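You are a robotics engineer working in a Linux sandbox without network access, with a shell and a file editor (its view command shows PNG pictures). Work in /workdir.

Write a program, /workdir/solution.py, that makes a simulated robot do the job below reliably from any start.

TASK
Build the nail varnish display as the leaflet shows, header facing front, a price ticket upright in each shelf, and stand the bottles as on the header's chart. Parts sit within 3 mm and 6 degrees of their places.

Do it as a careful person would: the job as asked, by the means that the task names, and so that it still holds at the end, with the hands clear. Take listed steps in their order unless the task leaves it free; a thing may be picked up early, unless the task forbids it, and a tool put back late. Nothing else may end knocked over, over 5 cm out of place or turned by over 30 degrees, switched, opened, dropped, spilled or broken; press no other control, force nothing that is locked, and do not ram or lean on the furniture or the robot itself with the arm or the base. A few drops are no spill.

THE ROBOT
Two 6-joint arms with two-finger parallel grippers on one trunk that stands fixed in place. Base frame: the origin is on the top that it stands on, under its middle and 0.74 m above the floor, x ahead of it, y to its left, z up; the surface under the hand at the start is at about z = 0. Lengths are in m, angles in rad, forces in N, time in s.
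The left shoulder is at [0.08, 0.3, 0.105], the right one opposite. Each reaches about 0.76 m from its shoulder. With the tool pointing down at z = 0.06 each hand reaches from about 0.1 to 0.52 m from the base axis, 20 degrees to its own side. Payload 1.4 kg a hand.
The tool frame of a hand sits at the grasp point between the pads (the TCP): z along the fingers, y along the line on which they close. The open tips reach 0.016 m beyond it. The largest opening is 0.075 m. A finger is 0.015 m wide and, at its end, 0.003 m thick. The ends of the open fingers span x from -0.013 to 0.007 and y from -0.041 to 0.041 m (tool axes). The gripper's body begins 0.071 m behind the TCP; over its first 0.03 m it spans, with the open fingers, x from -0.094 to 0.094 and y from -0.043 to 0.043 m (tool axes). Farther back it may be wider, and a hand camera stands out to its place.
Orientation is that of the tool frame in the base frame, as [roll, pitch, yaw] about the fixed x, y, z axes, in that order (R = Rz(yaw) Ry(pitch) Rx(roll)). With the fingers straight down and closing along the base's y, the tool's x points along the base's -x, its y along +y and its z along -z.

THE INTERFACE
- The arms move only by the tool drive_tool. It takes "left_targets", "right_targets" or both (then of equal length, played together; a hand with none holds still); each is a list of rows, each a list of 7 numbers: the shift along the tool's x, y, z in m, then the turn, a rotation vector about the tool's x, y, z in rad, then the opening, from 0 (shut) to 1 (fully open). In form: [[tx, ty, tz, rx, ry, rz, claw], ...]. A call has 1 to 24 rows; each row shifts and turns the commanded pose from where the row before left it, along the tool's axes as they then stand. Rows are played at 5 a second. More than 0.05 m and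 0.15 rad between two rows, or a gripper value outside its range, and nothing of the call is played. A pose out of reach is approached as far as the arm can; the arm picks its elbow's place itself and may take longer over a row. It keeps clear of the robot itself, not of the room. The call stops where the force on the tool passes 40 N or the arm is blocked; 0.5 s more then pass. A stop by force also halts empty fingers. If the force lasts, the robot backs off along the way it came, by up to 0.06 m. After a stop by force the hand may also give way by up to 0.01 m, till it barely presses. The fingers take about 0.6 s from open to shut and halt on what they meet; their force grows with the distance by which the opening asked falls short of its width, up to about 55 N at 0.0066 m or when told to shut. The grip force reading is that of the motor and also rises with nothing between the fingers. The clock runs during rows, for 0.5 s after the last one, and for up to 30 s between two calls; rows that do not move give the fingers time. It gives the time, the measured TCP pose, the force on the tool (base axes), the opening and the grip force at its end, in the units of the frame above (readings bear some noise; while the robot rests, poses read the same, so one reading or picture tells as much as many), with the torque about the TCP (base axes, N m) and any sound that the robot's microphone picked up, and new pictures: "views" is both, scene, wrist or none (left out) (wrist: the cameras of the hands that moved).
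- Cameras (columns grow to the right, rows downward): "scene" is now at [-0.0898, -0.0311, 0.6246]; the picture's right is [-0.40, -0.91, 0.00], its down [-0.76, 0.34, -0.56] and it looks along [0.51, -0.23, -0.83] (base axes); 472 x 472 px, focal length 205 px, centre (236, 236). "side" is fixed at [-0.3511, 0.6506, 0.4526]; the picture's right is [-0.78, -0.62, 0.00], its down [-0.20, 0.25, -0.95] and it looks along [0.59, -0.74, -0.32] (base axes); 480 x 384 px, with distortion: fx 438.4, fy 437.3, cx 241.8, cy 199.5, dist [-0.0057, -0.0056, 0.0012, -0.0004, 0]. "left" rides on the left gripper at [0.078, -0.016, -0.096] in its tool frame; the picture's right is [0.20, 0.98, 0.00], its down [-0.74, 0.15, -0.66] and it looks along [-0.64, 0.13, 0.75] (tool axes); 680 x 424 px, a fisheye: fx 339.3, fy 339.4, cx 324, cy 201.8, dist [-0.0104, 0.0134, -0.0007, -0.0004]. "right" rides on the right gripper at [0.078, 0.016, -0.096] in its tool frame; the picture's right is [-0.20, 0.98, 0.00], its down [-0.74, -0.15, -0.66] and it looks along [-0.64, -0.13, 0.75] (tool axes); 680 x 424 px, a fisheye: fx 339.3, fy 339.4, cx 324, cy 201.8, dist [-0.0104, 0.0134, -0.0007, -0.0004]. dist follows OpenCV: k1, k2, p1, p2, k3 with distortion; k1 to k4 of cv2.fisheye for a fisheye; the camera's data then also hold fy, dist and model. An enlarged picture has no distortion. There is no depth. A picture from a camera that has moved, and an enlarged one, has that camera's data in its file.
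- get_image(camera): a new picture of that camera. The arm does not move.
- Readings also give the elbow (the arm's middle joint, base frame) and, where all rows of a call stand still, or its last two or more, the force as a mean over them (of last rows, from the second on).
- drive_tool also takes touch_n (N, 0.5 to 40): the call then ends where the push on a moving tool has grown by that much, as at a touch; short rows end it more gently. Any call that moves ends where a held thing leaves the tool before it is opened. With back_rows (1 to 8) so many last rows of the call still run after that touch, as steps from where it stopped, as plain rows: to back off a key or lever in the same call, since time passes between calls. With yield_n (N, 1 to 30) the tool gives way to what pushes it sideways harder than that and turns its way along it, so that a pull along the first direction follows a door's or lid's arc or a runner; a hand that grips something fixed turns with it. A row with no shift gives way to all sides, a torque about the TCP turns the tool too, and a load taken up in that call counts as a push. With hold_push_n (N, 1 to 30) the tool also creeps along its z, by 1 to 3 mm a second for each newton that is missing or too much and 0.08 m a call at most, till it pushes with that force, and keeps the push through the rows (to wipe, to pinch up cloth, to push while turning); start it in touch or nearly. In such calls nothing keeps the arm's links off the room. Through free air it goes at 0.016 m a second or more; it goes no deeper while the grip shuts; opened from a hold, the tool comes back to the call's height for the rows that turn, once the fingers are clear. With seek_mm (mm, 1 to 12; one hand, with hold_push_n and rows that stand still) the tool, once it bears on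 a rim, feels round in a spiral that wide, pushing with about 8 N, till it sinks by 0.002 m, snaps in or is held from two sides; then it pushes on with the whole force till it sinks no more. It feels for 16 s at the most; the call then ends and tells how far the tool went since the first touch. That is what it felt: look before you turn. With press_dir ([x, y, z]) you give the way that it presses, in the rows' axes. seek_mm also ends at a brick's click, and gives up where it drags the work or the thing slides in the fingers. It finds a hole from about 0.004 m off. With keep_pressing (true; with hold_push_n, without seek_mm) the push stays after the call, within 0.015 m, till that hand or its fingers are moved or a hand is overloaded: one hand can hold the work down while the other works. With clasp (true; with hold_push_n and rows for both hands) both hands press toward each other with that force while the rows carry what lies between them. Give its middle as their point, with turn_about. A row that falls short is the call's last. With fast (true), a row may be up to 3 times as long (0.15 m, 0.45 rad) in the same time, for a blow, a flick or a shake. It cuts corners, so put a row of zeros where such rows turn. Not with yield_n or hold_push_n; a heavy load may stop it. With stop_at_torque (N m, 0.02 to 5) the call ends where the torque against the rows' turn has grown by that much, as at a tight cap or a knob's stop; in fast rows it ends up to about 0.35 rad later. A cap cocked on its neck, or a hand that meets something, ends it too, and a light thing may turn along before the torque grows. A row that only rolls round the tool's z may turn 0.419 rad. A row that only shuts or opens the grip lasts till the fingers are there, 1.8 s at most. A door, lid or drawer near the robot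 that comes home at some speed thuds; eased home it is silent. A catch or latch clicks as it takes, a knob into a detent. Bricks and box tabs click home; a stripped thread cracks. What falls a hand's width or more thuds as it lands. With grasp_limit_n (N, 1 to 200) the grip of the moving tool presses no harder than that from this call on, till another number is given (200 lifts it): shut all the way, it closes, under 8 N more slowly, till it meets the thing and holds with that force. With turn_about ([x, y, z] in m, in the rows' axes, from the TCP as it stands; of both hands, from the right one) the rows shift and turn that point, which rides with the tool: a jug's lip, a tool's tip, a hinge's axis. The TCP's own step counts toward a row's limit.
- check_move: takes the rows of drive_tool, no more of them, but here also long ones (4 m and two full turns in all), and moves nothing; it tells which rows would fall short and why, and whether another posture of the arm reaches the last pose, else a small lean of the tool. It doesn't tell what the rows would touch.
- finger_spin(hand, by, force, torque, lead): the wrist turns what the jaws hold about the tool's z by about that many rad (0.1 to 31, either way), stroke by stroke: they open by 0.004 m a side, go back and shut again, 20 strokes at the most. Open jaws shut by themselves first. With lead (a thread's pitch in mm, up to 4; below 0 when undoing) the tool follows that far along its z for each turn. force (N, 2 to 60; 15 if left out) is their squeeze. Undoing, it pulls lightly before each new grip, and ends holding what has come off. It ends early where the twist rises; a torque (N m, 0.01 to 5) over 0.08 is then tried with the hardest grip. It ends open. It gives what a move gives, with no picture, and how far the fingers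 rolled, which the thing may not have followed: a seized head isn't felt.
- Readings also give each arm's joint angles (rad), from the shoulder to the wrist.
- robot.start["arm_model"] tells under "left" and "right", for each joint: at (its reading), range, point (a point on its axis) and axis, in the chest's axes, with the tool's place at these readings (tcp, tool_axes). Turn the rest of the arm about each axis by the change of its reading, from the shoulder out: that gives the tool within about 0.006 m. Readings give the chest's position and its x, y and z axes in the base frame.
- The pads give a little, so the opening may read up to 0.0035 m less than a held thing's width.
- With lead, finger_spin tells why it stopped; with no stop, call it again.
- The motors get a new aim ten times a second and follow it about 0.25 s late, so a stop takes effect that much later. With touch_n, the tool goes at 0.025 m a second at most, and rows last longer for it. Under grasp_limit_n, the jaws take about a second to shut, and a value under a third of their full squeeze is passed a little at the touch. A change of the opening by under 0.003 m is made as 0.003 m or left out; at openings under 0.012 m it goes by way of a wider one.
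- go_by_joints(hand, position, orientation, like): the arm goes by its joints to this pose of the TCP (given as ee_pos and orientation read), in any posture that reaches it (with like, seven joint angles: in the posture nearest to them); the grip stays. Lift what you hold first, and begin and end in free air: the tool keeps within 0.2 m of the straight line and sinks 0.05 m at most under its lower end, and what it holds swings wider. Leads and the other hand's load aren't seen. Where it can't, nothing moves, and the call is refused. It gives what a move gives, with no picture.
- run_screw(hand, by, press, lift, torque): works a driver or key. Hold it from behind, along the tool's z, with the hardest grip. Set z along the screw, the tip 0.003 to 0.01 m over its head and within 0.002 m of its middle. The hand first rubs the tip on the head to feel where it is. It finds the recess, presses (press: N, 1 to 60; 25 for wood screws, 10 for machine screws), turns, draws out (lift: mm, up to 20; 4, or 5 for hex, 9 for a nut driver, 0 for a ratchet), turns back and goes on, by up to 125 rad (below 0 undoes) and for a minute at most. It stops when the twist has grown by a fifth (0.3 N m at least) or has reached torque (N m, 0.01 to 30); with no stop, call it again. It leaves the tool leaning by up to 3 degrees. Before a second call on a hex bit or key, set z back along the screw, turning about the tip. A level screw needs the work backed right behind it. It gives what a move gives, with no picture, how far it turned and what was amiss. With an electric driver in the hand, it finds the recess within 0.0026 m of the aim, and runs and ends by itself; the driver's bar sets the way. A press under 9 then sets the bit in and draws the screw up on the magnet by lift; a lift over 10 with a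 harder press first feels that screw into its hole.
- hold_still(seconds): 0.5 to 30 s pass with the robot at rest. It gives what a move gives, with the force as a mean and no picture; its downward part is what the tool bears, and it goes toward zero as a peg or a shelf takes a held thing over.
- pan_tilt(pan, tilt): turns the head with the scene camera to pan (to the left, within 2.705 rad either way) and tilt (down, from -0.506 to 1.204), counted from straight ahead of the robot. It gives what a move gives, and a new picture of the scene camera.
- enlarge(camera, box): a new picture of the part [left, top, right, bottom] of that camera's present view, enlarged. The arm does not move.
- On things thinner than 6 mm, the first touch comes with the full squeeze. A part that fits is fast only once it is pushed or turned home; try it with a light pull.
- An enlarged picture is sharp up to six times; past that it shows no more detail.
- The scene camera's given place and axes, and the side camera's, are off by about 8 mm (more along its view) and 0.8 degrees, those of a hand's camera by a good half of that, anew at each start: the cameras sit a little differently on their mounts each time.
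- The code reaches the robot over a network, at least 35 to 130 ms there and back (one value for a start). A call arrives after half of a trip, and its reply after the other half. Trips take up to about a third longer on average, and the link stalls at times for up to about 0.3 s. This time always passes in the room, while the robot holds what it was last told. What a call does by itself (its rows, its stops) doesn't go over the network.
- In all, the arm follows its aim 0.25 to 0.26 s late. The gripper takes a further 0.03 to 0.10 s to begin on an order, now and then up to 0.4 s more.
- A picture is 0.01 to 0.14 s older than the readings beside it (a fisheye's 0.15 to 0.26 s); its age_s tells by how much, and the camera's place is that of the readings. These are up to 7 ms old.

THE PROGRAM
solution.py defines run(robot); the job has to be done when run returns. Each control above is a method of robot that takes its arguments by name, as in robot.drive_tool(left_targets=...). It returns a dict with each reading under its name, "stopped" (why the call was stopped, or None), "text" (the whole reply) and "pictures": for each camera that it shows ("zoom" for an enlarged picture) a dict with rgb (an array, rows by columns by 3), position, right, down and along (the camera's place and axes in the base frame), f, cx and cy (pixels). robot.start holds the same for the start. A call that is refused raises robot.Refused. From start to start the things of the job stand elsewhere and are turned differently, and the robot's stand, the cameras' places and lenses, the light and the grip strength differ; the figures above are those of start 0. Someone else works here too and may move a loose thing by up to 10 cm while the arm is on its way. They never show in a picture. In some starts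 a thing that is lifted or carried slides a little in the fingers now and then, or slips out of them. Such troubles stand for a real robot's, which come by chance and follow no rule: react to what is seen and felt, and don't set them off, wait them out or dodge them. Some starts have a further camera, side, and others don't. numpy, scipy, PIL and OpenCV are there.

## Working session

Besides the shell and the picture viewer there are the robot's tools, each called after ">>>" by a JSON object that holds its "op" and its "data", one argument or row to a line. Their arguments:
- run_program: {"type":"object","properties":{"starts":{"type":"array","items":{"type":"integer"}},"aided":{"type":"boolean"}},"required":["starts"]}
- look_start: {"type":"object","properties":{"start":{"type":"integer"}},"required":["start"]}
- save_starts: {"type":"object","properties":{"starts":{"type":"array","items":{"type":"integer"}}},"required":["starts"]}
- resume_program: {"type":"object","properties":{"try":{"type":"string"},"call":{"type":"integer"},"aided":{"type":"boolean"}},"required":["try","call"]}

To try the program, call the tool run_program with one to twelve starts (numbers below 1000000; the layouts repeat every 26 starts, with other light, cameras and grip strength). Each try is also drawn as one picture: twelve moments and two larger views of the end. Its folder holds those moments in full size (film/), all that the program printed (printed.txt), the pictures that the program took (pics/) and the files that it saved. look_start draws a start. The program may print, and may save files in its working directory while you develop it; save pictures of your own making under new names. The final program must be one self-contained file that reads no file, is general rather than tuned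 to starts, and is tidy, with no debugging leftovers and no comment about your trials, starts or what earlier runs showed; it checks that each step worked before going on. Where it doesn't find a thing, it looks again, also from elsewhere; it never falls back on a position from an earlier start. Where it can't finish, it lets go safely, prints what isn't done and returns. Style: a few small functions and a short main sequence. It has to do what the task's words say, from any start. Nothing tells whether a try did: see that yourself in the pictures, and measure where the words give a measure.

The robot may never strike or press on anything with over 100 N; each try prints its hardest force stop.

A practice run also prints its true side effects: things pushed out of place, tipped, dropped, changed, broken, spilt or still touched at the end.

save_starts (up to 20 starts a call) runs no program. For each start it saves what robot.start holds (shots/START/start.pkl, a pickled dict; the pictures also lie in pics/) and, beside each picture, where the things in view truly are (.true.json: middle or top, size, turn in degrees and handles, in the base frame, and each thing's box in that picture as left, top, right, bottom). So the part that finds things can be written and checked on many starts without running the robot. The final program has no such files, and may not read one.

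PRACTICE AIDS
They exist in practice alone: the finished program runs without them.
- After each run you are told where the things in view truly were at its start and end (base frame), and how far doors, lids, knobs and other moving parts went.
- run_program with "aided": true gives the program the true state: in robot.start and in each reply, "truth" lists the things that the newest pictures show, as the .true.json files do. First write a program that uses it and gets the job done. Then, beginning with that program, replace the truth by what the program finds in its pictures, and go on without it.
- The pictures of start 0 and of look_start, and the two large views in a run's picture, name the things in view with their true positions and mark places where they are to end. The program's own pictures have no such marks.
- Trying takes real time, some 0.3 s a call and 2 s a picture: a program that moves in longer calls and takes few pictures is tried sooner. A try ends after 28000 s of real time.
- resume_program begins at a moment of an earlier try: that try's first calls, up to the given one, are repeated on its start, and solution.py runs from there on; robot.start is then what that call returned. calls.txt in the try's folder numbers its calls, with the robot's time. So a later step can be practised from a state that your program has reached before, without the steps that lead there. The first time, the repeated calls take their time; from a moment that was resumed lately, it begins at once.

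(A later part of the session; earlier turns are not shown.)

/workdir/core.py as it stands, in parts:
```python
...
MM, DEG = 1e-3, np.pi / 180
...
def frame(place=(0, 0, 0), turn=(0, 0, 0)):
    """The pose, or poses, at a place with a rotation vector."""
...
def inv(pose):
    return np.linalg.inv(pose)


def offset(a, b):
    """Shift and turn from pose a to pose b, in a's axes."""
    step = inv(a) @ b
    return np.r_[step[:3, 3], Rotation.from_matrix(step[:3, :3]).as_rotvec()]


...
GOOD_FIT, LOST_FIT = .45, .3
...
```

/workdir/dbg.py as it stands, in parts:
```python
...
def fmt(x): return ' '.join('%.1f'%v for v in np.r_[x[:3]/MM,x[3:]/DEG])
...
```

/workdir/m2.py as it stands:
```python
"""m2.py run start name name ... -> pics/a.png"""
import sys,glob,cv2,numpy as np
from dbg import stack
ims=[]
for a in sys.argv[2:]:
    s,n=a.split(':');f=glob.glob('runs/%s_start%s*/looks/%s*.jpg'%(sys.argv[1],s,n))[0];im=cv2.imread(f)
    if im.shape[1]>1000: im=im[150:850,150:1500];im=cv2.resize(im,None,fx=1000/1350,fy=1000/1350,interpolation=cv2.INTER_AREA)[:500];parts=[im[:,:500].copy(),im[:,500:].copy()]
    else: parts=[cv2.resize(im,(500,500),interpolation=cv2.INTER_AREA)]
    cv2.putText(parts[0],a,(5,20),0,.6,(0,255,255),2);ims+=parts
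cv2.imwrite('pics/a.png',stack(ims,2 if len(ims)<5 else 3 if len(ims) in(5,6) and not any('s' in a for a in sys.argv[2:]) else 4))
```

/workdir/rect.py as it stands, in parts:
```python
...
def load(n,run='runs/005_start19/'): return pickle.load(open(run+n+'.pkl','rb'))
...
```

```bash
cd /workdir && grep -v " look " runs/044_start221/log.txt | cut -c1-170 | head -90; echo; awk '/MOVE ticket/{f=1} f' runs/044_start225/log.txt | cut -c1-170 | head -70
```

```text
 101   13 c19 survey missing []
 388  277 c149 err ba(1,-7) si(1,-6) si(3,-8) sh(-2,-8) sh(-1,-10) sh(3,-5) he(-3,-4) ti(4,-8) ti(4,-8) ti(2,-6) bo(2,-7) bo(2,-9) bo(3,-12) bo(2,-9) bo(1,-9) bo(4,-9)
 388  277 c149 scene error -1.4 -0.1 4.3 0.2 0.2 0.1
 388  277 c149 CHECKPOINT
 394  277 c149 SITE (351 -106 0 y-89)
 405  277 c149 CHECKPOINT
 405  277 c149 MOVE side 0 right 0.5 (433 -253 5 y-82) -> (350 -36 6 y-89) pad(0 22 56) w5 tilt 30
 425  312 c163   gap 4.2 hold -0.4 1.2 -0.4 0.4 0.3 -0.2
 455  340 c177    peck goal 10 0.6 -0.5 17.5 0.2 0.0 0.1 aside [0. 0.] way 0
 456  340 c178    peck goal 10 1.3 -0.1 18.2 0.2 -0.0 0.0 aside [0. 0.] way 0
 471  355 c186    peck goal 10 -2.7 1.0 18.2 0.4 0.6 0.0 aside [-0.4  0.1] way 0
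 473  355 c187    peck goal 10 -2.7 1.2 18.3 0.9 0.4 0.2 aside [-0.4  0.1] way 0
 489  370 c195    peck goal 10 0.7 0.2 9.0 0.2 0.1 0.1 aside [ 1.2 -0.7] way 0
 493  373 c197    peck goal 2 0.5 0.1 4.6 0.4 0.2 0.0 aside [ 1.2 -0.7] way 0
 496  376 c199    peck goal -3 0.4 0.1 0.3 0.4 0.4 -0.0 aside [ 1.2 -0.7] way 0
 496  376 c199   lower 0.3 calls 27
 505  383 c207   placed -0.3 -0.6 -0.3 -0.0 0.2 0.1
 505  383 c207 CHECKPOINT
 505  383 c207 MOVE side 1 right 0.4 (442 -310 5 y-83) -> (352 -176 6 y-89) pad(0 22 56) w5 tilt 30
 521  406 c223   gap 4.2 hold -0.3 2.2 0.2 0.6 0.2 -0.2
 549  434 c237    peck goal 10 -0.0 -0.8 11.0 -0.0 0.2 0.1 aside [0. 0.] way 0
 552  438 c239    peck goal 2 0.1 -0.8 3.7 0.1 0.2 0.0 aside [0. 0.] way 0
 555  441 c241    peck goal -3 -0.3 -1.0 -0.3 -0.0 0.1 0.1 aside [0. 0.] way 0
 555  441 c241   lower -0.3 calls 9
 565  448 c249   placed 0.8 -0.8 0.2 0.2 -0.1 0.1
 565  448 c249 CHECKPOINT
 566  448 c249 MOVE shelf 0 right 1.0 (157 -78 -0 y-65) -> (296 -107 30 y-89) pad(0 0 15) w43 tilt 20
 582  473 c267   gap 42.2 hold -0.8 0.7 1.1 0.1 0.0 0.0
 603  497 c279    peck goal 3 -0.1 -0.3 3.4 -0.0 0.2 0.0 aside [0. 0.] way 0
 609  500 c281    peck goal -3 -0.5 -0.2 0.1 0.1 0.2 0.1 aside [0. 0.] way 0
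 609  500 c281   lower 0.1 calls 7
 617  508 c289   placed -0.5 0.2 0.2 0.1 0.0 0.3
 617  508 c289 CHECKPOINT
 618  508 c289 MOVE shelf 1 right 1.5 (233 99 -1 y-5) -> (341 -106 58 y-89) pad(0 0 15) w43 tilt 20
 637  539 c313   gap 42.2 hold 0.0 0.0 0.0 0.0 0.0 0.0
 663  566 c327    peck goal 3 0.2 0.9 9.7 0.7 0.2 -0.3 aside [0. 0.] way 0
 666  566 c328    peck goal 3 0.7 0.4 10.0 0.8 0.1 -0.2 aside [0. 0.] way 0
 681  581 c336    peck goal 3 -0.3 0.4 8.4 0.6 0.2 -0.3 aside [-0.3 -0.5] way 0
 683  581 c337    peck goal 3 -1.7 0.5 8.0 0.6 0.2 -0.1 aside [-0.3 -0.5] way 0
 700  596 c345    peck goal 3 -0.7 -0.2 7.5 0.4 -0.1 -0.1 aside [-0.1 -0.9] way 0
 701  596 c346    peck goal 3 0.2 0.1 7.4 0.4 -0.1 -0.3 aside [-0.1 -0.9] way 0
 713  607 c352    peck goal -3 0.6 0.3 4.5 1.2 -0.3 -0.3 aside [-0.1 -0.9] way 0
 715  607 c353    peck goal -3 0.1 0.3 4.6 1.2 -0.3 -0.2 aside [-0.1 -0.9] way 0
 730  622 c361    peck goal 3 -0.8 -0.9 4.3 0.1 -0.2 -0.2 aside [-0.5 -0.7] way 0
 733  625 c363    peck goal -3 -1.1 -0.6 3.3 0.3 -0.1 -0.2 aside [-0.5 -0.7] way 0
 735  625 c364    peck goal -3 -1.1 -0.7 3.1 0.3 -0.1 -0.2 aside [-0.5 -0.7] way 0
 750  640 c372    peck goal 3 0.2 -0.4 3.3 0.0 -0.1 0.0 aside [-0.1  0.3] way 0
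 754  644 c374    peck goal -3 0.2 0.1 2.9 0.6 -0.1 -0.2 aside [-0.1  0.3] way 0
 757  644 c375    peck goal -3 0.9 0.6 3.0 0.6 -0.1 -0.2 aside [-0.1  0.3] way 0
 765  651 c379   lower 1.8 calls 57
 772  658 c387   placed 0.0 -0.0 0.0 0.0 0.0 0.0
1018  869 c456 TROUBLE in route no free way for the left arm
1026  869 c456 TROUBLE in route no free way for the left arm
1122  986 c494 err ba(1,-6) si(-81,72) si(-88,127) sh(60,-215) sh(137,-40) sh(-0,-4) he(-4,-4) ti(4,-8) ti(5,-8) ti(4,-9) bo(2,-7) bo(1,-10) bo(3,-12) bo(2,-9) bo(2,-8) b
1122  986 c494 scene error -3.9 0.9 7.3 0.2 0.3 0.2
1122  986 c494 TROUBLE in refresh not found: shelf
1148  996 c507 survey missing ['shelf']
1527 1359 c620 err ba(1,-6) si(-78,71) si(-85,126) sh(60,-215) sh(137,-40) sh(2,-4) he(-4,-4) ti(4,-8) ti(4,-8) ti(4,-9) bo(2,-7) bo(2,-10) bo(2,-11) bo(2,-9) bo(2,-8) bo
1527 1359 c620 scene error -3.1 0.7 7.7 0.8 -0.2 0.1
1527 1359 c620 TROUBLE in refresh not found: shelf
1540 1366 c633 survey missing []
1904 1731 c744 err ba(2,-7) si(-79,71) si(-86,126) sh(61,-215) sh(138,-40) sh(1,-6) he(-3,-2) ti(5,-9) ti(3,-6) ti(4,-6) bo(2,-7) bo(2,-10) bo(4,-11) bo(3,-10) bo(2,-8) b
1904 1731 c744 scene error -2.4 -0.1 9.6 1.2 -0.1 0.2
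1904 1731 c744 TROUBLE in refresh not found: shelf
1930 1741 c757 survey missing ['shelf']
2159 1977 c825 TROUBLE in route no free way for the left arm
2165 1977 c825 TROUBLE in route no free way for the left arm
2287 2117 c874 err ba(2,-6) si(-81,72) si(-88,127) sh(59,-213) sh(136,-38) sh(4,-8) he(-2,-6) ti(4,-10) ti(3,-8) ti(5,-8) bo(2,-7) bo(2,-10) bo(4,-11) bo(1,-9) bo(1,-9) b
2287 2117 c874 scene error -1.8 -0.1 6.6 1.0 -0.3 0.1
2287 2117 c874 TROUBLE in refresh not found: shelf
2308 2143 c889 survey missing []
2662 2498 c990 err ba(1,-7) si(-81,71) si(-88,126) sh(60,-214) sh(137,-39) sh(1,-4) he(-3,-5) ti(3,-8) ti(3,-7) ti(4,-8) bo(3,-7) bo(2,-10) bo(3,-10) bo(3,-9) bo(2,-8) bo
2662 2498 c990 scene error -1.5 -0.6 6.2 1.2 -0.4 0.2
2662 2498 c990 TROUBLE in refresh not found: shelf
2689 2514 c1005 survey missing ['shelf']
3075 2904 c1112 err ba(2,-7) si(-79,71) si(-86,126) sh(60,-214) sh(137,-39) sh(2,-7) he(-3,-6) ti(3,-7) ti(4,-6) ti(4,-7) bo(4,-8) bo(2,-9) bo(3,-10) bo(3,-9) bo(2,-9) bo
3075 2904 c1112 scene error -0.3 -0.7 4.0 1.0 -0.5 0.1
3075 2904 c1112 TROUBLE in refresh not found: shelf
3086 2916 c1125 survey missing []
3457 3285 c1238 err ba(2,-8) si(-78,70) si(-85,125) sh(61,-215) sh(138,-40) sh(4,-5) he(-2,-8) ti(3,-7) ti(4,-8) ti(4,-8) bo(5,-8) bo(2,-9) bo(5,-10) bo(3,-10) bo(3,-7) b
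3457 3285 c1238 scene error 0.2 -0.9 3.2 1.0 -0.7 0.1
3457 3285 c1238 TROUBLE in refresh not found: shelf
3457 3285 c1238 PRINT Stopped: not found: shelf
3464 3301 c1240 CRASH Traceback (most recent call last):
  File "/workdir/dev.py", line 109, in dev_run
    try: exec(compile(SRC,'run','exec'),vars(core),dict(world=w,robot=w.robot))
         ~~~~^^^^^^^^^^^^^^^^^^^^^^^^^^^^^^^^^^^^^^^^^^^^^^^^^^^^^^^^^^^^^^^^^^
  File "run", line 8, in <module>
    import re
  File "/workdir/core.py", line 1885, in withdraw

 811  712 c450 MOVE ticket 0 right 2.6 (353 -274 6 y-63) -> (208 142 92 y7) pad(10 0 26) w2 tilt 45
 819  725 c459 look 073 right ti:0.64/0.74 bo:0.66/0.65 
 831  739 c470 look 074 right ti*:0.69/0.44 
 831  739 c470   gap 1.0 hold 0.9 1.1 1.1 0.3 -0.1 -0.0
 842  748 c475 look 075 right ti*:0.84/0.44 sh2:0.76/0.68 
 860  763 c482 look 076 right ti*:0.79/0.44 sh2:0.76/0.68 
 871  770 c486    peck goal 2 -0.1 -0.1 3.4 0.4 -0.3 0.2 aside [0. 0.] way 1
 878  774 c488    peck goal -3 2.6 -0.6 -0.1 0.2 -0.2 0.3 aside [0. 0.] way 1
 878  774 c488   lower -0.1 calls 7
 880  774 c489 look 077 right ti*:0.71/0.18 sh2:0.73/0.65 
 887  780 c496 look 078 right ti0:0.67/0.67 
 887  780 c496   placed -0.4 0.3 -1.1 -0.1 -0.1 -0.1
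 893  787 c501 look 079 right ba:0.59/0.19 
 893  787 c501 CHECKPOINT
 894  787 c501 MOVE ticket 1 right 1.6 (445 -230 5 y117) -> (214 96 64 y7) pad(0 0 26) w2 tilt -15
 901  799 c508 look 080 right ti:0.71/1.00 
 915  812 c519 look 081 right ti*:0.76/0.52 
 916  812 c519   gap 1.0 hold 1.1 -0.6 -1.0 0.0 -0.3 0.1
 920  817 c523 STOPPED stopped in row 6 (right hand): the held thing left the tool; the commanded pose is now the measured one
 920  817 c523 TEXT heard: thud
 920  817 c523 TEXT stopped in row 6 (right hand): the held thing left the tool; the commanded pose is now the measured one
 920  817 c523 TROUBLE in place right arm: stopped in row 6 (right hand): the held thing left the tool; the commanded pose is now the measured one
 922  817 c524 look 082 right ba:0.59/0.33 ti*:0.10/0.58 
 922  817 c524 TROUBLE in sight the ticket has left the fingers
 935  825 c539 survey missing ['ticket']
 946  838 c542 look 084 right  
 951  842 c545 look 085 right  
 955  845 c548 look 086 right  
 959  851 c551 look 087 right  
 968  856 c554 look 088 right  
 973  862 c557 look 089 right  
 976  866 c560 look 090 right  
 980  869 c563 look 091 right  
 986  875 c566 look 092 right  
 995  888 c573 look 093 left bo:0.43/0.88 
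1001  895 c576 look 094 left ba:0.54/0.12 
1011  906 c581 look 095 right ba:0.68/0.06 
1017  911 c584 look 096 right ba:0.61/0.12 
1023  916 c587 look 097 right ba:0.60/0.26 
1030  928 c592 look 098 left  
1039  940 c597 look 099 right ba:0.55/0.33 
1047  953 c602 look 100 left ba:0.67/0.17 
1052  959 c605 look 101 left  
1056  965 c608 look 102 left ba:0.82/0.05 
1060  970 c611 look 103 left  
1064  974 c614 look 104 left  
1069  982 c619 look 105 left  
1072  986 c622 look 106 left  
1079  993 c627 look 107 left bo:0.34/0.37 
1080  993 c627 err ba(-6,-1) si(-153,150) si(-137,203) sh(11,-182) sh(-393,-128) sh(-158,-210) he(-243,-1) ti(43,23) ti(-2,1) ti(-47,-21) bo(-2,0) bo(-2,-0) bo(-2,-1) bo(
1080  993 c627 scene error -0.3 -0.9 -2.7 0.2 -0.1 0.2
1080  993 c627 TROUBLE in refresh not found: ticket
1092 1001 c642 survey missing ['ticket']
1100 1013 c647 look 109 right  
1104 1017 c650 look 110 right  
1110 1025 c655 look 111 right  
1114 1030 c658 look 112 right ba:0.58/0.11 
1117 1034 c661 look 113 right  
1121 1038 c664 look 114 right  
1129 1050 c671 look 115 left ba:0.63/0.08 bo:0.40/0.58 bo:0.42/0.42 
1139 1064 c678 look 116 right  
1145 1068 c681 look 117 right  
1152 1077 c686 look 118 right  
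1162 1088 c691 look 119 left ba:0.55/0.31 
1169 1101 c696 look 120 right  
1176 1112 c701 look 121 left  
1184 1123 c706 look 122 right ba:0.57/0.18 
1192 1137 c713 look 123 left ba:0.59/0.21 
1196 1142 c716 look 124 left  
1200 1148 c719 look 125 left  
```

```bash
cd /workdir && awk '/MOVE shelf 1/{f=1} f' runs/044_start221/log.txt | grep " look \|survey" | head -24 | cut -c1-130; grep -c "w50" runs/04[124]_start*/log.txt | grep -v ":0"; awk '$1>=515 && $1<=525' runs/044_start225/joints.txt; grep -n "c523\|^523\|^ *523" runs/044_start225/calls.txt | cut -c1-300; grep -c " look " runs/044_start221/log.txt; awk '$3=="c149"{exit} /look/' runs/044_start221/log.txt | cut -c1-120 | tail -22
```

```text
 623  516 c296 look 054 right sh:0.79/0.98 
 637  539 c313 look 055 right sh*:0.37/0.78 
 645  547 c318 look 056 right ba:0.67/0.11 sh*:0.38/0.77 si1:0.80/0.14 si0:0.77/0.18 
 655  557 c323 look 057 right ba:0.68/0.10 sh*:0.38/0.84 si1:0.90/0.13 si0:0.79/0.17 
 666  566 c328 look 058 right ba:0.58/0.12 sh*:0.45/0.83 si1:0.83/0.15 si0:1.01/0.10 
 683  581 c337 look 059 right ba:0.56/0.12 sh*:0.39/0.83 si1:0.84/0.13 si0:1.00/0.11 
 701  596 c346 look 060 right ba:0.58/0.11 sh*:0.38/0.78 si1:0.83/0.14 si0:0.97/0.11 
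 715  607 c353 look 061 right ba:0.54/0.12 sh*:0.38/0.86 si1:0.78/0.15 si0:0.95/0.11 
 735  625 c364 look 062 right ba:0.55/0.11 sh*:0.35/0.83 si1:0.59/0.13 si0:0.92/0.12 
 757  644 c375 look 063 right ba:0.54/0.12 sh*:0.41/0.85 si1:0.76/0.14 si0:0.97/0.11 
 767  651 c380 look 064 right ba:0.51/0.13 sh*:0.44/0.82 si1:0.78/0.13 si0:0.91/0.12 
 772  658 c387 look 065 right ba:0.61/0.17 sh1:0.12/0.85 
 778  662 c390 look 066 right ba:0.69/0.24 sh1:0.22/0.89 
 782  665 c393 look 067 right ba:0.69/0.33 sh1:0.19/0.89 
 786  668 c396 look 068 right ba:0.70/0.24 sh1:0.19/0.86 
 804  673 c399 look 069 right ba:0.51/0.29 
 820  689 c402 look 070 right  
 837  700 c405 look 071 right  
 858  719 c410 look 072 left  
 874  740 c415 look 073 right ba:0.47/0.15 
 886  748 c418 look 074 right ba:0.61/0.13 
 897  764 c423 look 075 left  
 911  772 c426 look 076 left ba:0.58/0.27 
 925  787 c431 look 077 left  
runs/041_start222/log.txt:2
516 right 3 | 22.31 27.84 94.41 56.57 -13.95 -94.24 | 0.01 -0.10 0.05 -0.05 0.01 -0.01 | 1.85 -0.11 -1.22 -0.18 0.12 -0.23 | -1.00 1.20 2.50 | 1.0 0
518 right 11 | 22.16 26.98 90.96 61.24 -14.01 -94.26 | -0.06 0.74 0.04 -0.21 0.06 -0.09 | 1.85 -0.11 -1.22 -0.18 0.12 -0.23 | -0.70 -0.20 -0.20 | 1.0 1
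523 right 30 | 74.24 28.93 69.45 78.87 -4.80 -112.69 | -38.04 -7.71 5.43 -17.55 0.26 21.08 | 1.85 -0.11 -1.22 -0.18 0.12 -0.23 | -0.40 0.70 -0.10 | 0.0 1
523:523 817.0 s drive_tool
239
 176  101 c55 look 011 left ba:0.83/0.91 
 181  106 c58 look 012 left ba:0.77/1.00 
 185  109 c61 look 013 left ba:0.72/0.92 
 193  114 c64 look 014 left ba:0.85/0.60 
 202  118 c67 look 015 left ba:0.77/0.99 
 215  128 c72 look 016 left ba:0.78/0.87 
 224  135 c75 look 017 left ba:0.75/1.00 
 235  148 c80 look 018 right ba:0.73/0.13 
 245  160 c87 look 019 left ba:0.79/0.27 
 252  164 c90 look 020 left ba:0.83/0.39 
 261  168 c93 look 021 left ba:0.84/0.27 
 280  172 c96 look 022 left ba:0.76/0.38 
 293  179 c99 look 023 left ba:0.63/0.09 
 310  195 c106 look 024 right  
 325  209 c113 look 025 left  
 329  215 c116 look 026 left  
 332  218 c119 look 027 left  
 338  222 c122 look 028 left  
 349  237 c129 look 029 right  
 362  248 c134 look 030 right ba:0.73/0.05 bo:0.40/0.48 
 369  258 c139 look 031 right ti:0.32/0.39 bo:0.40/0.33 
 379  266 c144 look 032 right ba:0.67/0.41 ti:0.34/0.50 
```

```bash
cd /workdir && python3 m2.py 044 221:054 221:055 221:057 221:064 221:065 221:067; cat t42.py
```

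```text
"""t42.py run start kind look... : fits vs prior and truth"""
from dbg import *
d=glob.glob('runs/%s_start%s*/looks/'%(sys.argv[1],sys.argv[2]))[0];ims=[]
for n in sys.argv[4:]:
    L=pickle.load(open(d+n+'.pkl','rb'));rgb=cv2.imdecode(L['rgb'],1)
    v=View(rgb,L['pose'],np.array([[L['focal'],0,L['centre'][0]],[0,0,L['centre'][1]]]),L['balls']);im=cv2.resize(bgr(v),None,fx=3,fy=3,interpolation=cv2.INTER_CUBIC)
    for (k,p,q,seat,ld),b in zip(L['fits'],L['boxes']):
        if k==sys.argv[3] and q>0:
            pre=min([x[1] for x in L['pre']['things'] if x[0]==k],key=lambda x:distance(x,p))
            print(n,pp(p),'q%.2f'%q,'load' if ld else seat,'vs prior',fmt(offset(pre,p)),'| lean',fmt(offset(frame(p[:3,3],Z*yaw_of(p)),p))[12:])
            draw(v,k,pre,im,b,(255,0,0),3);draw(v,k,p,im,b,(0,255,0),3);c=(v.pixels(apply(p,SHAPES[k].balls[:,:3])).mean(0)*3).astype(int).clip(250,2040-250)
    ims.append(im[c[1]-250:c[1]+250,c[0]-250:c[0]+250])
cv2.imwrite('pics/a.png',stack(ims,3))
```

View /workdir/pics/a.png

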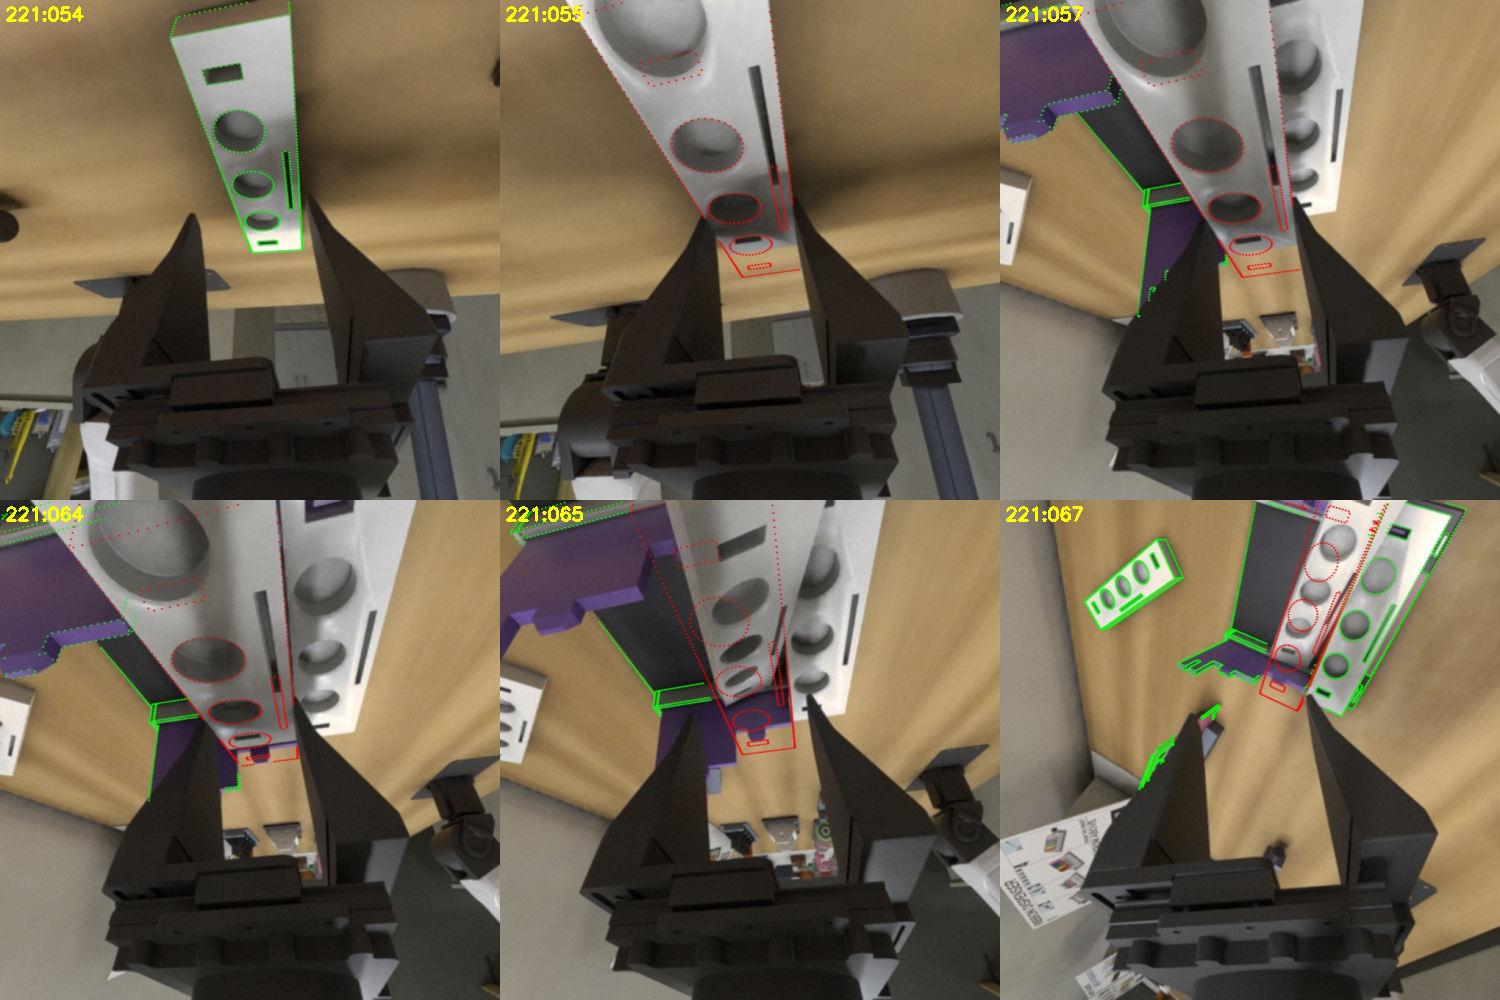

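```bash
cd /workdir && awk '$1>=292 && $1<=316' runs/044_start221/joints.txt | cut -c1-160; cat > t53.py <<'EOF'
"""slides in the fingers between consecutive looks"""
from dbg import *
for d in sorted(glob.glob('runs/04[124]_start*')):
    out=[];prev=None;low=[]
    for f in sorted(glob.glob(d+'/looks/*.pkl')):
        L=pickle.load(open(f,'rb'));ld=[x for x in L['fits'] if x[4]]
        if not ld: prev=None;continue
        k,p,q,_,_=ld[0];h=inv(L['tool'])@p
        if q<.5: low.append('%s:%s%.2f'%(f[-8:-4].strip('/'),k[:2],q))
        if q>GOOD_FIT and k!='header':
            h0=L['pre']['hold'];pad=frame(Z*8*MM);o=offset(pad,h@inv(h0)@pad)
            tilt=np.arccos(np.clip(h[:3,2]@h0[:3,2],-1,1)) if k=='bottle' else np.linalg.norm(o[3:])
            if np.linalg.norm(o[:3])>5*MM or tilt>5*DEG: out.append('%s:%s%s(%s)'%(f[-8:-4].strip('/'),k[:2],'' if prev else '1st',fmt(o)))
        prev=1
    print(d[5:],' '.join(out[:8]),'| low',' '.join(low[:6]))
EOF
python3 t53.py
```

```text
295 right 27 | 63.56 40.21 65.76 77.40 20.14 -112.72 | -0.03 -0.41 -1.14 0.30 -0.52 -0.24 | 0.35 0.84 4.82 0.74 -0.40 0.08 | -2.20 -1.70 -0.40 | 57.3 0
298 right 13 | 63.75 40.07 66.61 76.76 20.27 -112.21 | -0.06 -0.34 -0.03 -0.21 -0.32 -0.14 | 0.35 0.84 4.82 0.74 -0.40 0.08 | -0.20 -0.80 0.00 | 57.3 0
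300 right 10 | 63.75 40.07 66.61 76.76 20.27 -112.21 | -0.01 -0.25 -0.31 -0.07 -0.13 0.05 | -1.11 0.26 2.73 0.40 0.04 0.00 | -0.50 -2.10 -0.30 | 57.3 0
302 right 10 | 63.75 40.07 66.61 76.76 20.27 -112.21 | -0.01 -0.15 0.10 -0.08 0.00 -0.10 | -1.72 -0.51 1.14 0.15 0.24 0.02 | -1.80 -3.30 -0.60 | 57.3 0
304 right 16 | 64.90 44.59 64.08 78.37 20.20 -111.07 | 0.03 -0.00 -0.70 0.25 -0.04 -0.20 | -1.73 -0.52 1.04 0.13 0.25 0.01 | 0.00 2.10 1.00 | 57.3 0
306 right 10 | 64.90 44.59 64.08 78.37 20.20 -111.07 | -0.04 -0.06 0.74 -0.23 -0.03 -0.04 | -2.36 -2.26 -1.32 -0.24 0.44 -0.18 | -1.40 -3.50 -1.70 | 57.3 0
308 right 10 | 64.90 44.59 64.08 78.37 20.20 -111.07 | 0.05 -0.03 -0.15 -0.09 0.02 0.13 | -2.06 -1.10 0.04 -0.04 0.36 -0.18 | -0.50 -1.40 0.40 | 57.3 0
310 right 3 | 64.91 44.58 64.04 78.34 20.20 -111.03 | 0.04 -0.06 -0.04 -0.10 0.02 0.10 | -2.07 -1.42 -0.20 -0.10 0.38 -0.16 | -1.50 -2.50 -1.00 | 42.2 0
312 right 9 | 64.87 44.38 61.72 80.95 20.19 -111.10 | -0.04 0.46 0.88 -0.64 0.19 0.09 | -2.07 -1.42 -0.20 -0.10 0.38 -0.16 | 0.00 -1.50 -3.10 | 42.2 1
041_start208 103:bo(3.7 0.2 -3.8 -0.0 0.9 -0.0) | low 
041_start209 024:si(2.7 0.6 5.4 0.2 -0.8 -0.1) | low 
041_start211  | low 036:si0.47
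041_start212 100:bo1st(3.0 -0.2 -4.3 -0.0 -0.9 0.1) 107:bo(3.7 1.0 -3.4 -0.1 -0.7 -0.0) | low 027:si0.38 097:ti0.49 100:bo0.48 124:bo0.49
041_start213 065:ti1st(5.9 -0.2 3.0 0.2 0.0 -0.2) | low 024:si0.50 025:si0.46 026:si0.45 066:ti0.44 067:ti0.48 068:ti0.47
041_start215  | low 023:si0.43 024:si0.40 025:si0.34 029:si0.36 031:si0.48 032:si0.46
041_start222  | low 
041_start229  | low 
042_start211 106:bo(4.2 -0.5 -4.2 0.2 0.5 -0.1) 118:bo(3.7 -0.3 -3.4 0.1 -0.1 -0.0) 155:bo1st(3.2 0.0 -4.8 -0.1 -1.4 0.1) | low 
042_start213 088:bo1st(1.9 0.3 -5.0 -0.2 -1.8 0.2) | low 098:bo0.50 104:bo0.00
042_start215  | low 
042_start217 141:bo(-0.2 0.0 -1.8 -0.1 -10.1 0.2) | low 091:ti0.43 092:ti0.43 093:ti0.47 108:ti0.48 109:ti0.47 138:bo0.48
042_start218 064:sh1st(0.7 -0.1 6.9 -0.5 0.1 0.2) | low 130:he0.47
042_start219  | low 
042_start220 133:bo(2.9 0.4 -5.3 0.0 -0.4 -0.1) 140:bo(3.9 0.6 -4.0 -0.2 -0.4 0.2) 152:bo(4.1 0.6 -4.0 0.2 -0.3 -0.2) | low 074:ti0.48
042_start229  | low 128:bo0.50
044_start215  | low 105:bo0.49 106:bo0.50 117:bo0.48
044_start217  | low 086:ti0.47 089:ti0.48
044_start219  | low 
044_start220 125:bo(3.1 0.9 -4.6 0.1 0.3 -0.2) | low 068:ti0.49 071:ti0.48 088:ti0.50 096:ti0.49 117:bo0.50 157:bo0.49
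044_start221  | low 055:sh0.37 056:sh0.38 057:sh0.38 058:sh0.45 059:sh0.39 060:sh0.38
044_start223  | low 
044_start224 099:bo1st(0.8 -0.3 -6.7 0.3 -2.0 -0.3) 105:bo1st(4.3 -0.3 -4.6 0.1 -1.3 -0.1) | low 086:ti0.48 087:ti0.47 088:ti0.45
044_start225  | low 082:ti0.10
```

```bash
cd /workdir && awk '/MOVE ticket 0/{f=1} /MOVE bottle/{exit} f' runs/044_start220/log.txt | cut -c11-130 | grep -v "CHECKP"; awk '/MOVE ticket 0/{f=1} /MOVE ticket 1/{exit} f' runs/044_start219/log.txt | cut -c11-130 | grep -v "CHECKP"
```

```text
c380 MOVE ticket 0 right 4.2 (444 -252 7 y-62) -> (400 122 92 y-13) pad(0 0 26) w2 tilt -30
c389 look 064 right ti:0.91/1.00 
c400 look 065 right ti*:0.83/0.46 
c400   gap 1.2 hold -2.2 1.0 -1.1 -0.2 0.3 -0.2
c405 look 066 right ti*:0.56/0.45 sh2:0.89/0.58 
c412 look 067 right ti*:0.56/0.44 sh2:0.90/0.57 
c416    peck goal 2 -0.8 1.0 2.5 -0.0 -0.2 0.1 aside [0. 0.] way -1
c418    peck goal -3 0.2 0.6 2.3 0.3 -1.2 -0.4 aside [0. 0.] way -1
c419 look 068 right ti*:0.49/0.47 sh2:0.87/0.51 
c419    peck goal -3 -0.3 0.6 2.1 0.2 -1.3 -0.3 aside [0. 0.] way -1
c427    peck goal 2 0.2 0.7 9.4 0.4 -0.6 -0.3 aside [-0.2 -0.6] way -1
c428 look 069 right ti*:0.56/0.44 sh2:0.89/0.53 
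c428    peck goal 2 1.1 0.7 9.5 0.4 -0.3 0.1 aside [-0.2 -0.6] way -1
c432    peck goal 2 0.5 -0.9 10.1 0.5 -0.9 -0.2 aside [-0.2 -1.2] way -1
c433 look 070 right ti*:0.56/0.44 sh2:0.89/0.51 
c433    peck goal 2 1.0 -1.2 9.6 0.7 -1.0 -0.3 aside [-0.2 -1.2] way -1
c437    peck goal 2 0.4 0.8 3.5 0.0 -0.3 -0.1 aside [ 0.2 -0.1] way -1
c439    peck goal -3 -2.6 0.9 1.6 0.0 -0.7 -0.1 aside [ 0.2 -0.1] way -1
c439   lower 1.6 calls 28
c440 look 071 right ti*:0.48/0.47 sh2:0.88/0.52 
c447 look 072 right ti0:0.78/0.68 
c447   placed -1.2 -0.6 -1.3 0.3 0.0 -0.2
c450 look 073 right ba:0.64/0.18 
c450 MOVE ticket 1 right 1.6 (400 -275 6 y-62) -> (390 78 64 y-14) pad(0 0 26) w2 tilt -30
c455 look 074 right ba:0.80/0.06 ti:0.91/1.00 bo:0.75/0.62 
c466 look 075 right ti*:0.77/0.41 
c466   gap 1.2 hold 0.9 0.9 -1.2 -0.1 -0.1 -0.2
c469 look 076 right ba:0.74/0.11 ti*:0.56/0.41 sh1:0.86/0.53 
c474 look 077 right ba:0.74/0.08 ti*:0.56/0.37 sh1:0.88/0.50 
c478    peck goal 2 0.8 1.5 8.0 0.5 -0.7 -0.1 aside [0. 0.] way -1
c479 look 078 right ba:0.72/0.09 ti*:0.56/0.40 sh1:0.82/0.50 
c479    peck goal 2 1.1 1.6 7.7 0.4 -0.5 -0.2 aside [0. 0.] way -1
c483    peck goal 2 1.1 1.3 7.2 0.5 -0.4 -0.2 aside [-0.6 -0.6] way -1
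c484 look 079 right ba:0.72/0.11 ti*:0.56/0.41 sh1:0.82/0.50 
c484    peck goal 2 1.2 1.3 7.1 0.5 -0.5 -0.2 aside [-0.6 -0.6] way -1
c488    peck goal 2 -0.4 -0.8 7.7 0.2 -0.4 -0.1 aside [-0.7 -1.3] way -1
c489 look 080 right ba:0.67/0.11 ti*:0.57/0.31 sh1:0.81/0.51 
c489    peck goal 2 -0.4 -0.4 6.4 0.1 -0.4 -0.1 aside [-0.7 -1.3] way -1
c493    peck goal 2 0.8 0.2 6.4 0.4 -0.5 -0.1 aside [-0.7 -1. ] way -1
c494 look 081 right ba:0.68/0.10 ti*:0.51/0.41 sh1:0.81/0.52 
c494    peck goal 2 0.5 -0.9 8.6 0.6 -0.6 0.3 aside [-0.7 -1. ] way -1
c498    peck goal 2 1.5 0.2 8.3 0.7 -0.7 -0.2 aside [-0.1 -1. ] way -1
c499 look 082 right ba:0.68/0.11 ti*:0.56/0.40 sh1:0.81/0.50 
c499    peck goal 2 1.5 1.4 6.7 0.7 -0.5 -0.5 aside [-0.1 -1. ] way -1
c499   lower 6.7 calls 26
c502 look 083 right ba:0.77/0.08 ti*:0.56/0.41 sh1:0.86/0.49 
c507 look 084 right ba:0.76/0.07 ti*:0.56/0.40 sh1:0.86/0.50 
c511    peck goal 2 0.4 0.2 7.4 0.5 -0.4 -0.2 aside [0. 0.] way -1
c512 look 085 right ti*:0.55/0.41 sh1:0.83/0.50 
c512    peck goal 2 1.6 -1.1 8.3 0.5 -0.3 -0.0 aside [0. 0.] way -1
c516    peck goal 2 0.2 -0.5 7.4 0.6 -0.1 -0.1 aside [ 0.2 -0.1] way -1
c517 look 086 right ba:0.68/0.10 ti*:0.53/0.32 sh1:0.79/0.51 
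c517    peck goal 2 0.1 -0.6 7.3 0.4 0.0 -0.2 aside [ 0.2 -0.1] way -1
c521    peck goal 2 -0.8 0.2 6.2 0.4 -0.1 -0.1 aside [0.3 0.6] way -1
c522 look 087 right ba:0.73/0.06 ti*:0.56/0.41 sh1:0.83/0.53 
c522    peck goal 2 -0.3 0.0 6.6 0.7 -0.4 0.0 aside [0.3 0.6] way -1
c526    peck goal 2 0.1 0.1 8.1 0.6 -0.1 -0.1 aside [ 0.1 -0.1] way -1
c527 look 088 right ba:0.71/0.11 ti*:0.50/0.40 sh1:0.81/0.51 
c527    peck goal 2 -0.8 1.8 6.2 0.6 -0.3 -0.5 aside [ 0.1 -0.1] way -1
c531    peck goal 2 -0.0 -0.3 6.6 0.5 0.0 -0.1 aside [-0.2 -0.4] way -1
c532 look 089 right ti*:0.84/0.40 sh1:0.85/0.50 
c532    peck goal 2 1.1 -1.6 7.8 0.5 0.4 0.1 aside [-0.2 -0.4] way -1
c532   lower 7.8 calls 26
c535 look 090 right ti*:0.52/0.40 sh1:0.83/0.51 
c542 look 091 right ba:0.62/0.11 ti*:0.57/0.39 sh1:0.87/0.51 
c546    peck goal 2 2.5 -1.0 6.5 0.2 -0.5 -0.2 aside [0. 0.] way -1
c547 look 092 right ba:0.77/0.06 ti*:0.54/0.40 sh1:0.86/0.49 
c547    peck goal 2 3.3 -1.7 7.6 0.6 -0.4 0.2 aside [0. 0.] way -1
c551    peck goal 2 0.0 0.7 8.1 0.6 -0.3 -0.0 aside [-1.3  0.6] way -1
c552 look 093 right ba:0.72/0.06 ti*:0.55/0.41 sh1:0.80/0.52 
c552    peck goal 2 0.2 0.9 8.0 0.7 -0.4 -0.0 aside [-1.3  0.6] way -1
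c556    peck goal 2 1.1 2.1 7.3 0.7 -0.7 -0.1 aside [-1.3  0.5] way -1
c557 look 094 right ba:0.75/0.11 ti*:0.52/0.41 sh1:0.82/0.50 
c557    peck goal 2 1.0 2.2 5.9 -0.1 -0.1 -0.5 aside [-1.3  0.5] way -1
c561    peck goal 2 -0.0 0.2 6.4 0.6 -0.5 -0.0 aside [-2.1 -0.7] way -1
c562 look 095 right ba:0.76/0.06 ti*:0.56/0.41 sh1:0.87/0.51 
c562    peck goal 2 -0.9 -1.2 8.4 -0.1 -0.1 0.3 aside [-2.1 -0.7] way -1
c566    peck goal 2 -1.4 -1.3 5.0 0.4 -0.3 -0.1 aside [-2.5 -1. ] way -1
c568    peck goal -3 -4.0 -1.3 1.1 0.4 -0.3 -0.1 aside [-2.5 -1. ] way -1
c568   lower 1.1 calls 27
c569 look 096 right ti*:0.49/0.34 sh1:0.87/0.52 
c576 look 097 right ti1:0.71/0.68 
c576   placed -2.5 0.6 0.1 -0.4 -0.3 -0.7
c579 look 098 right ba:0.63/0.25 
c579 MOVE ticket 2 right 1.6 (489 -228 6 y-62) -> (379 34 36 y-14) pad(0 0 26) w2 tilt 30
c586 look 099 right ti:0.67/0.82 
c599 look 100 right ti*:0.67/0.56 
c599   gap 1.2 hold 1.8 -0.1 -0.3 -0.3 -1.4 -0.3
c602 look 101 right ti*:0.70/0.52 sh0:0.83/0.67 
c609 look 102 right ti*:0.72/0.56 sh0:0.84/0.66 
c613    peck goal 2 -0.0 0.9 11.1 0.7 -0.4 0.1 aside [0. 0.] way 1
c614 look 103 right ba:0.71/0.11 ti*:0.69/0.46 sh0:0.76/0.64 
c614    peck goal 2 -0.0 0.9 10.9 0.7 -0.8 0.0 aside [0. 0.] way 1
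c618    peck goal 2 -1.1 -1.5 10.7 0.4 -0.1 0.1 aside [-0.1 -0.5] way 1
c619 look 104 right ti*:0.68/0.53 sh0:0.79/0.66 
c619    peck goal 2 -0.5 -2.4 11.1 0.2 -0.1 -0.1 aside [-0.1 -0.5] way 1
c623    peck goal 2 -0.3 -0.6 3.9 -0.1 0.2 -0.1 aside [0.1 0. ] way 1
c625    peck goal -3 3.0 -0.3 0.3 -0.2 0.0 -0.1 aside [0.1 0. ] way 1
c625   lower 0.3 calls 17
c626 look 105 right ba:0.65/0.07 ti*:0.75/0.25 sh0:0.77/0.63 
c633 look 106 right ti2:0.76/0.67 
c633   placed -0.1 0.6 -0.7 -0.1 0.3 0.1
c636 look 107 right ba:0.68/0.37 
c384 MOVE ticket 0 right 2.3 (415 -565 7 y-76) -> (432 -221 92 y-88) pad(0 0 26) w2 tilt 0
c393 look 067 right ti:0.90/1.00 
c393 TROUBLE in grab the ticket is not where it was
c393 MOVE ticket 0 right 1.9 (414 -563 6 y-76) -> (432 -221 92 y-88) pad(0 0 26) w2 tilt 15
c398 look 068 right ti:0.71/0.80 bo:0.76/1.00 
c413 look 069 right ti*:0.80/0.54 
c413   gap 1.1 hold 1.1 -0.2 -0.2 -0.0 -1.2 0.1
c420 look 070 right ti*:0.80/0.53 sh2:0.80/0.68 
c425 look 071 right ti*:0.76/0.54 sh2:0.80/0.70 
c429    peck goal 2 0.4 -1.6 8.3 0.6 -0.0 -0.1 aside [0. 0.] way -1
c430 look 072 right ti*:0.81/0.51 sh2:0.80/0.63 
c430    peck goal 2 -0.2 -0.8 8.4 1.1 0.7 -0.2 aside [0. 0.] way -1
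c434    peck goal 2 -0.0 -1.8 8.5 0.3 0.1 -0.1 aside [-0.1  0.7] way -1
c435 look 073 right ti*:0.80/0.54 sh2:0.80/0.63 
c435    peck goal 2 0.0 -1.6 8.5 0.3 0.4 -0.0 aside [-0.1  0.7] way -1
c439    peck goal 2 0.6 -1.8 8.7 0.6 0.1 -0.0 aside [0.5 1.1] way -1
c440 look 074 right ti*:0.81/0.52 sh2:0.81/0.63 
c440    peck goal 2 0.5 -1.9 8.7 0.6 0.3 -0.0 aside [0.5 1.1] way -1
c444    peck goal 2 1.3 -0.2 8.3 0.9 0.3 -0.0 aside [0.3 1.9] way -1
c445 look 075 right ti*:0.83/0.52 sh2:0.79/0.63 
c445    peck goal 2 0.5 -0.3 8.2 1.0 0.6 -0.1 aside [0.3 1.9] way -1
c449    peck goal 2 -0.2 -1.8 8.7 0.4 0.2 -0.1 aside [-0.2  1.8] way -1
c450 look 076 right ti*:0.79/0.38 sh2:0.81/0.62 
c450    peck goal 2 -0.7 -1.9 8.5 0.4 0.3 -0.2 aside [-0.2  1.8] way -1
c450   lower 8.5 calls 26
c453 look 077 right ti*:0.83/0.52 sh2:0.80/0.71 
c458 look 078 right ti*:0.80/0.53 sh2:0.79/0.73 
c462    peck goal 2 0.2 -0.9 7.7 0.3 0.2 -0.3 aside [0. 0.] way -1
c463 look 079 right ti*:0.80/0.52 sh2:0.80/0.63 
c463    peck goal 2 -0.3 -0.7 8.1 0.7 0.6 -0.2 aside [0. 0.] way -1
c467    peck goal 2 0.3 0.3 0.5 -0.3 -0.0 -0.2 aside [-0.   0.4] way -1
c469    peck goal -3 -2.1 0.6 -2.4 -0.0 0.0 -0.3 aside [-0.   0.4] way -1
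c469   lower -2.4 calls 12
c470 look 080 right ti*:0.83/0.32 sh2:0.78/0.63 
c477 look 081 right ti0:0.67/0.67 
c477   placed 0.9 1.9 -0.7 0.0 -0.0 -0.3
c482 look 082 right ba:0.72/0.15 
```

```bash
cd /workdir && for s in 215 217 219 220 223 224; do awk '/MOVE ticket 0/{f=1} /MOVE bottle/{exit} f' runs/044_start$s/log.txt | grep -A1 "placed" | grep look | cut -c11-130; done; grep -v "peck" runs/044_start223/log.txt | sed -n 18,70p | cut -c1-150
```

```text
c463 look 076 right ba:0.58/0.15 
c512 look 083 right ba:0.63/0.31 
c568 look 091 right ba:0.60/0.33 
c441 look 076 right ba:0.70/0.09 
c486 look 083 right ba:0.65/0.18 
c544 look 091 right ba:0.60/0.28 
c482 look 082 right ba:0.72/0.15 
c545 look 091 right ba:0.65/0.25 
c599 look 099 right ba:0.59/0.31 
c450 look 073 right ba:0.64/0.18 
c579 look 098 right ba:0.63/0.25 
c636 look 107 right ba:0.68/0.37 
c689 look 117 right ba:0.61/0.16 
c734 look 124 right ba:0.63/0.25 
c788 look 132 right ba:0.66/0.33 
c431 look 073 right ba:0.49/0.19 
c487 look 081 right ba:0.53/0.27 
c556 look 090 right ba:0.57/0.29 bo:0.44/0.84 
 368  199 c86 look 018 right ba:0.78/0.27 
 380  209 c89 look 019 right  
 390  217 c92 look 020 right  
 406  224 c95 look 021 right ba:0.58/0.07 
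 420  235 c98 look 022 right ba:0.70/0.25 
 437  248 c101 look 023 right ba:0.84/0.26 
 454  269 c108 look 024 left ba:0.69/0.05 
 470  286 c113 look 025 right  
 482  296 c116 look 026 right  
 496  310 c121 look 027 right  
 514  328 c128 look 028 left  
 525  342 c133 look 029 left sh:0.30/0.97 LOST shelf
 531  349 c136 look 030 left  
 539  357 c139 look 031 left  
 546  362 c142 look 032 left  
 550  368 c145 look 033 left  
 553  371 c148 look 034 left ba:0.53/0.17 
 558  376 c151 look 035 left  
 569  384 c156 look 036 left  
 584  400 c163 look 037 right ti:0.41/0.35 
 599  409 c166 look 038 right  
 616  428 c171 look 039 left  
 631  443 c176 look 040 right ba:0.70/0.11 
 645  460 c181 look 041 left  
 661  480 c188 look 042 left  
 661  480 c188 err ba(13,-0) si(14,0) si(15,0) sh(11,-1) sh(11,-2) sh(-456,50) he(11,-2) ti(15,-1) ti(14,-0) ti(15,-1) bo(15,-1) bo(14,-0) bo(15,-2) b
 661  480 c188 scene error -0.6 -0.2 1.5 0.0 0.2 0.1
 661  480 c188 CHECKPOINT
 671  480 c188 TROUBLE in route no free way for the left arm
 679  480 c188 TROUBLE in route no free way for the left arm
 688  480 c188 TROUBLE in route no free way for the left arm
 739  529 c207 survey missing ['shelf']
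 765  554 c212 look 044 left ba:0.69/0.31 
 786  572 c215 look 045 left ba:0.60/0.33 
 806  595 c220 look 046 right  
 820  605 c223 look 047 right ba:0.71/0.21 
 837  621 c228 look 048 right  
 863  641 c237 look 049 left ba:0.78/0.13 
 890  662 c242 look 050 left ba:0.75/0.10 
 912  688 c249 look 051 right  
 918  697 c252 look 052 right  
 922  700 c255 look 053 right  
 927  703 c258 look 054 right  
 932  708 c261 look 055 right  
 953  723 c270 look 056 left  
 971  736 c273 look 057 left  
 993  756 c280 look 058 right ba:0.74/0.14 
1000  767 c283 look 059 right  
1001  767 c283 err ba(13,-0) si(14,0) si(15,0) sh(11,-0) sh(12,-2) sh(15,5) he(11,-2) ti(15,-1) ti(14,-0) ti(15,-1) bo(15,-1) bo(12,0) bo(15,-2) bo(14
1001  767 c283 scene error -1.1 0.4 2.9 0.1 0.1 0.1
1008  767 c283 SITE (355 -104 0 y-81)
1019  767 c283 CHECKPOINT
1019  767 c283 MOVE side 0 right 0.5 (433 -339 5 y-94) -> (344 -35 6 y-81) pad(0 22 56) w5 tilt 30
```

```bash
cd /workdir && python3 t42.py 044 220 ticket 075 076 084 088 089 090
```

```text
075 (396 -275 22 y117) q0.77 load vs prior 0.9 0.9 -1.2 -0.1 -0.1 -0.2 | lean  0.0 -0.2 0.0
076 (389 78 89 y166) q0.56 load vs prior -0.2 -0.0 -0.2 -0.3 0.0 0.0 | lean -0.6 7.2 0.0
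084 (391 76 91 y167) q0.56 load vs prior -0.2 -0.2 0.0 -0.0 0.0 0.0 | lean  -0.0 8.2 0.0
088 (390 78 74 y166) q0.50 load vs prior 0.3 -0.1 -0.3 0.0 0.3 0.0 | lean  -0.6 8.3 0.0
089 (390 75 75 y167) q0.84 load vs prior -0.2 0.1 0.1 0.0 -0.4 -0.0 | lean -0.5 7.6 0.0
090 (391 77 95 y167) q0.52 load vs prior 0.0 0.3 -0.1 0.2 -0.1 0.0 | lean -0.4 7.5 0.0
```

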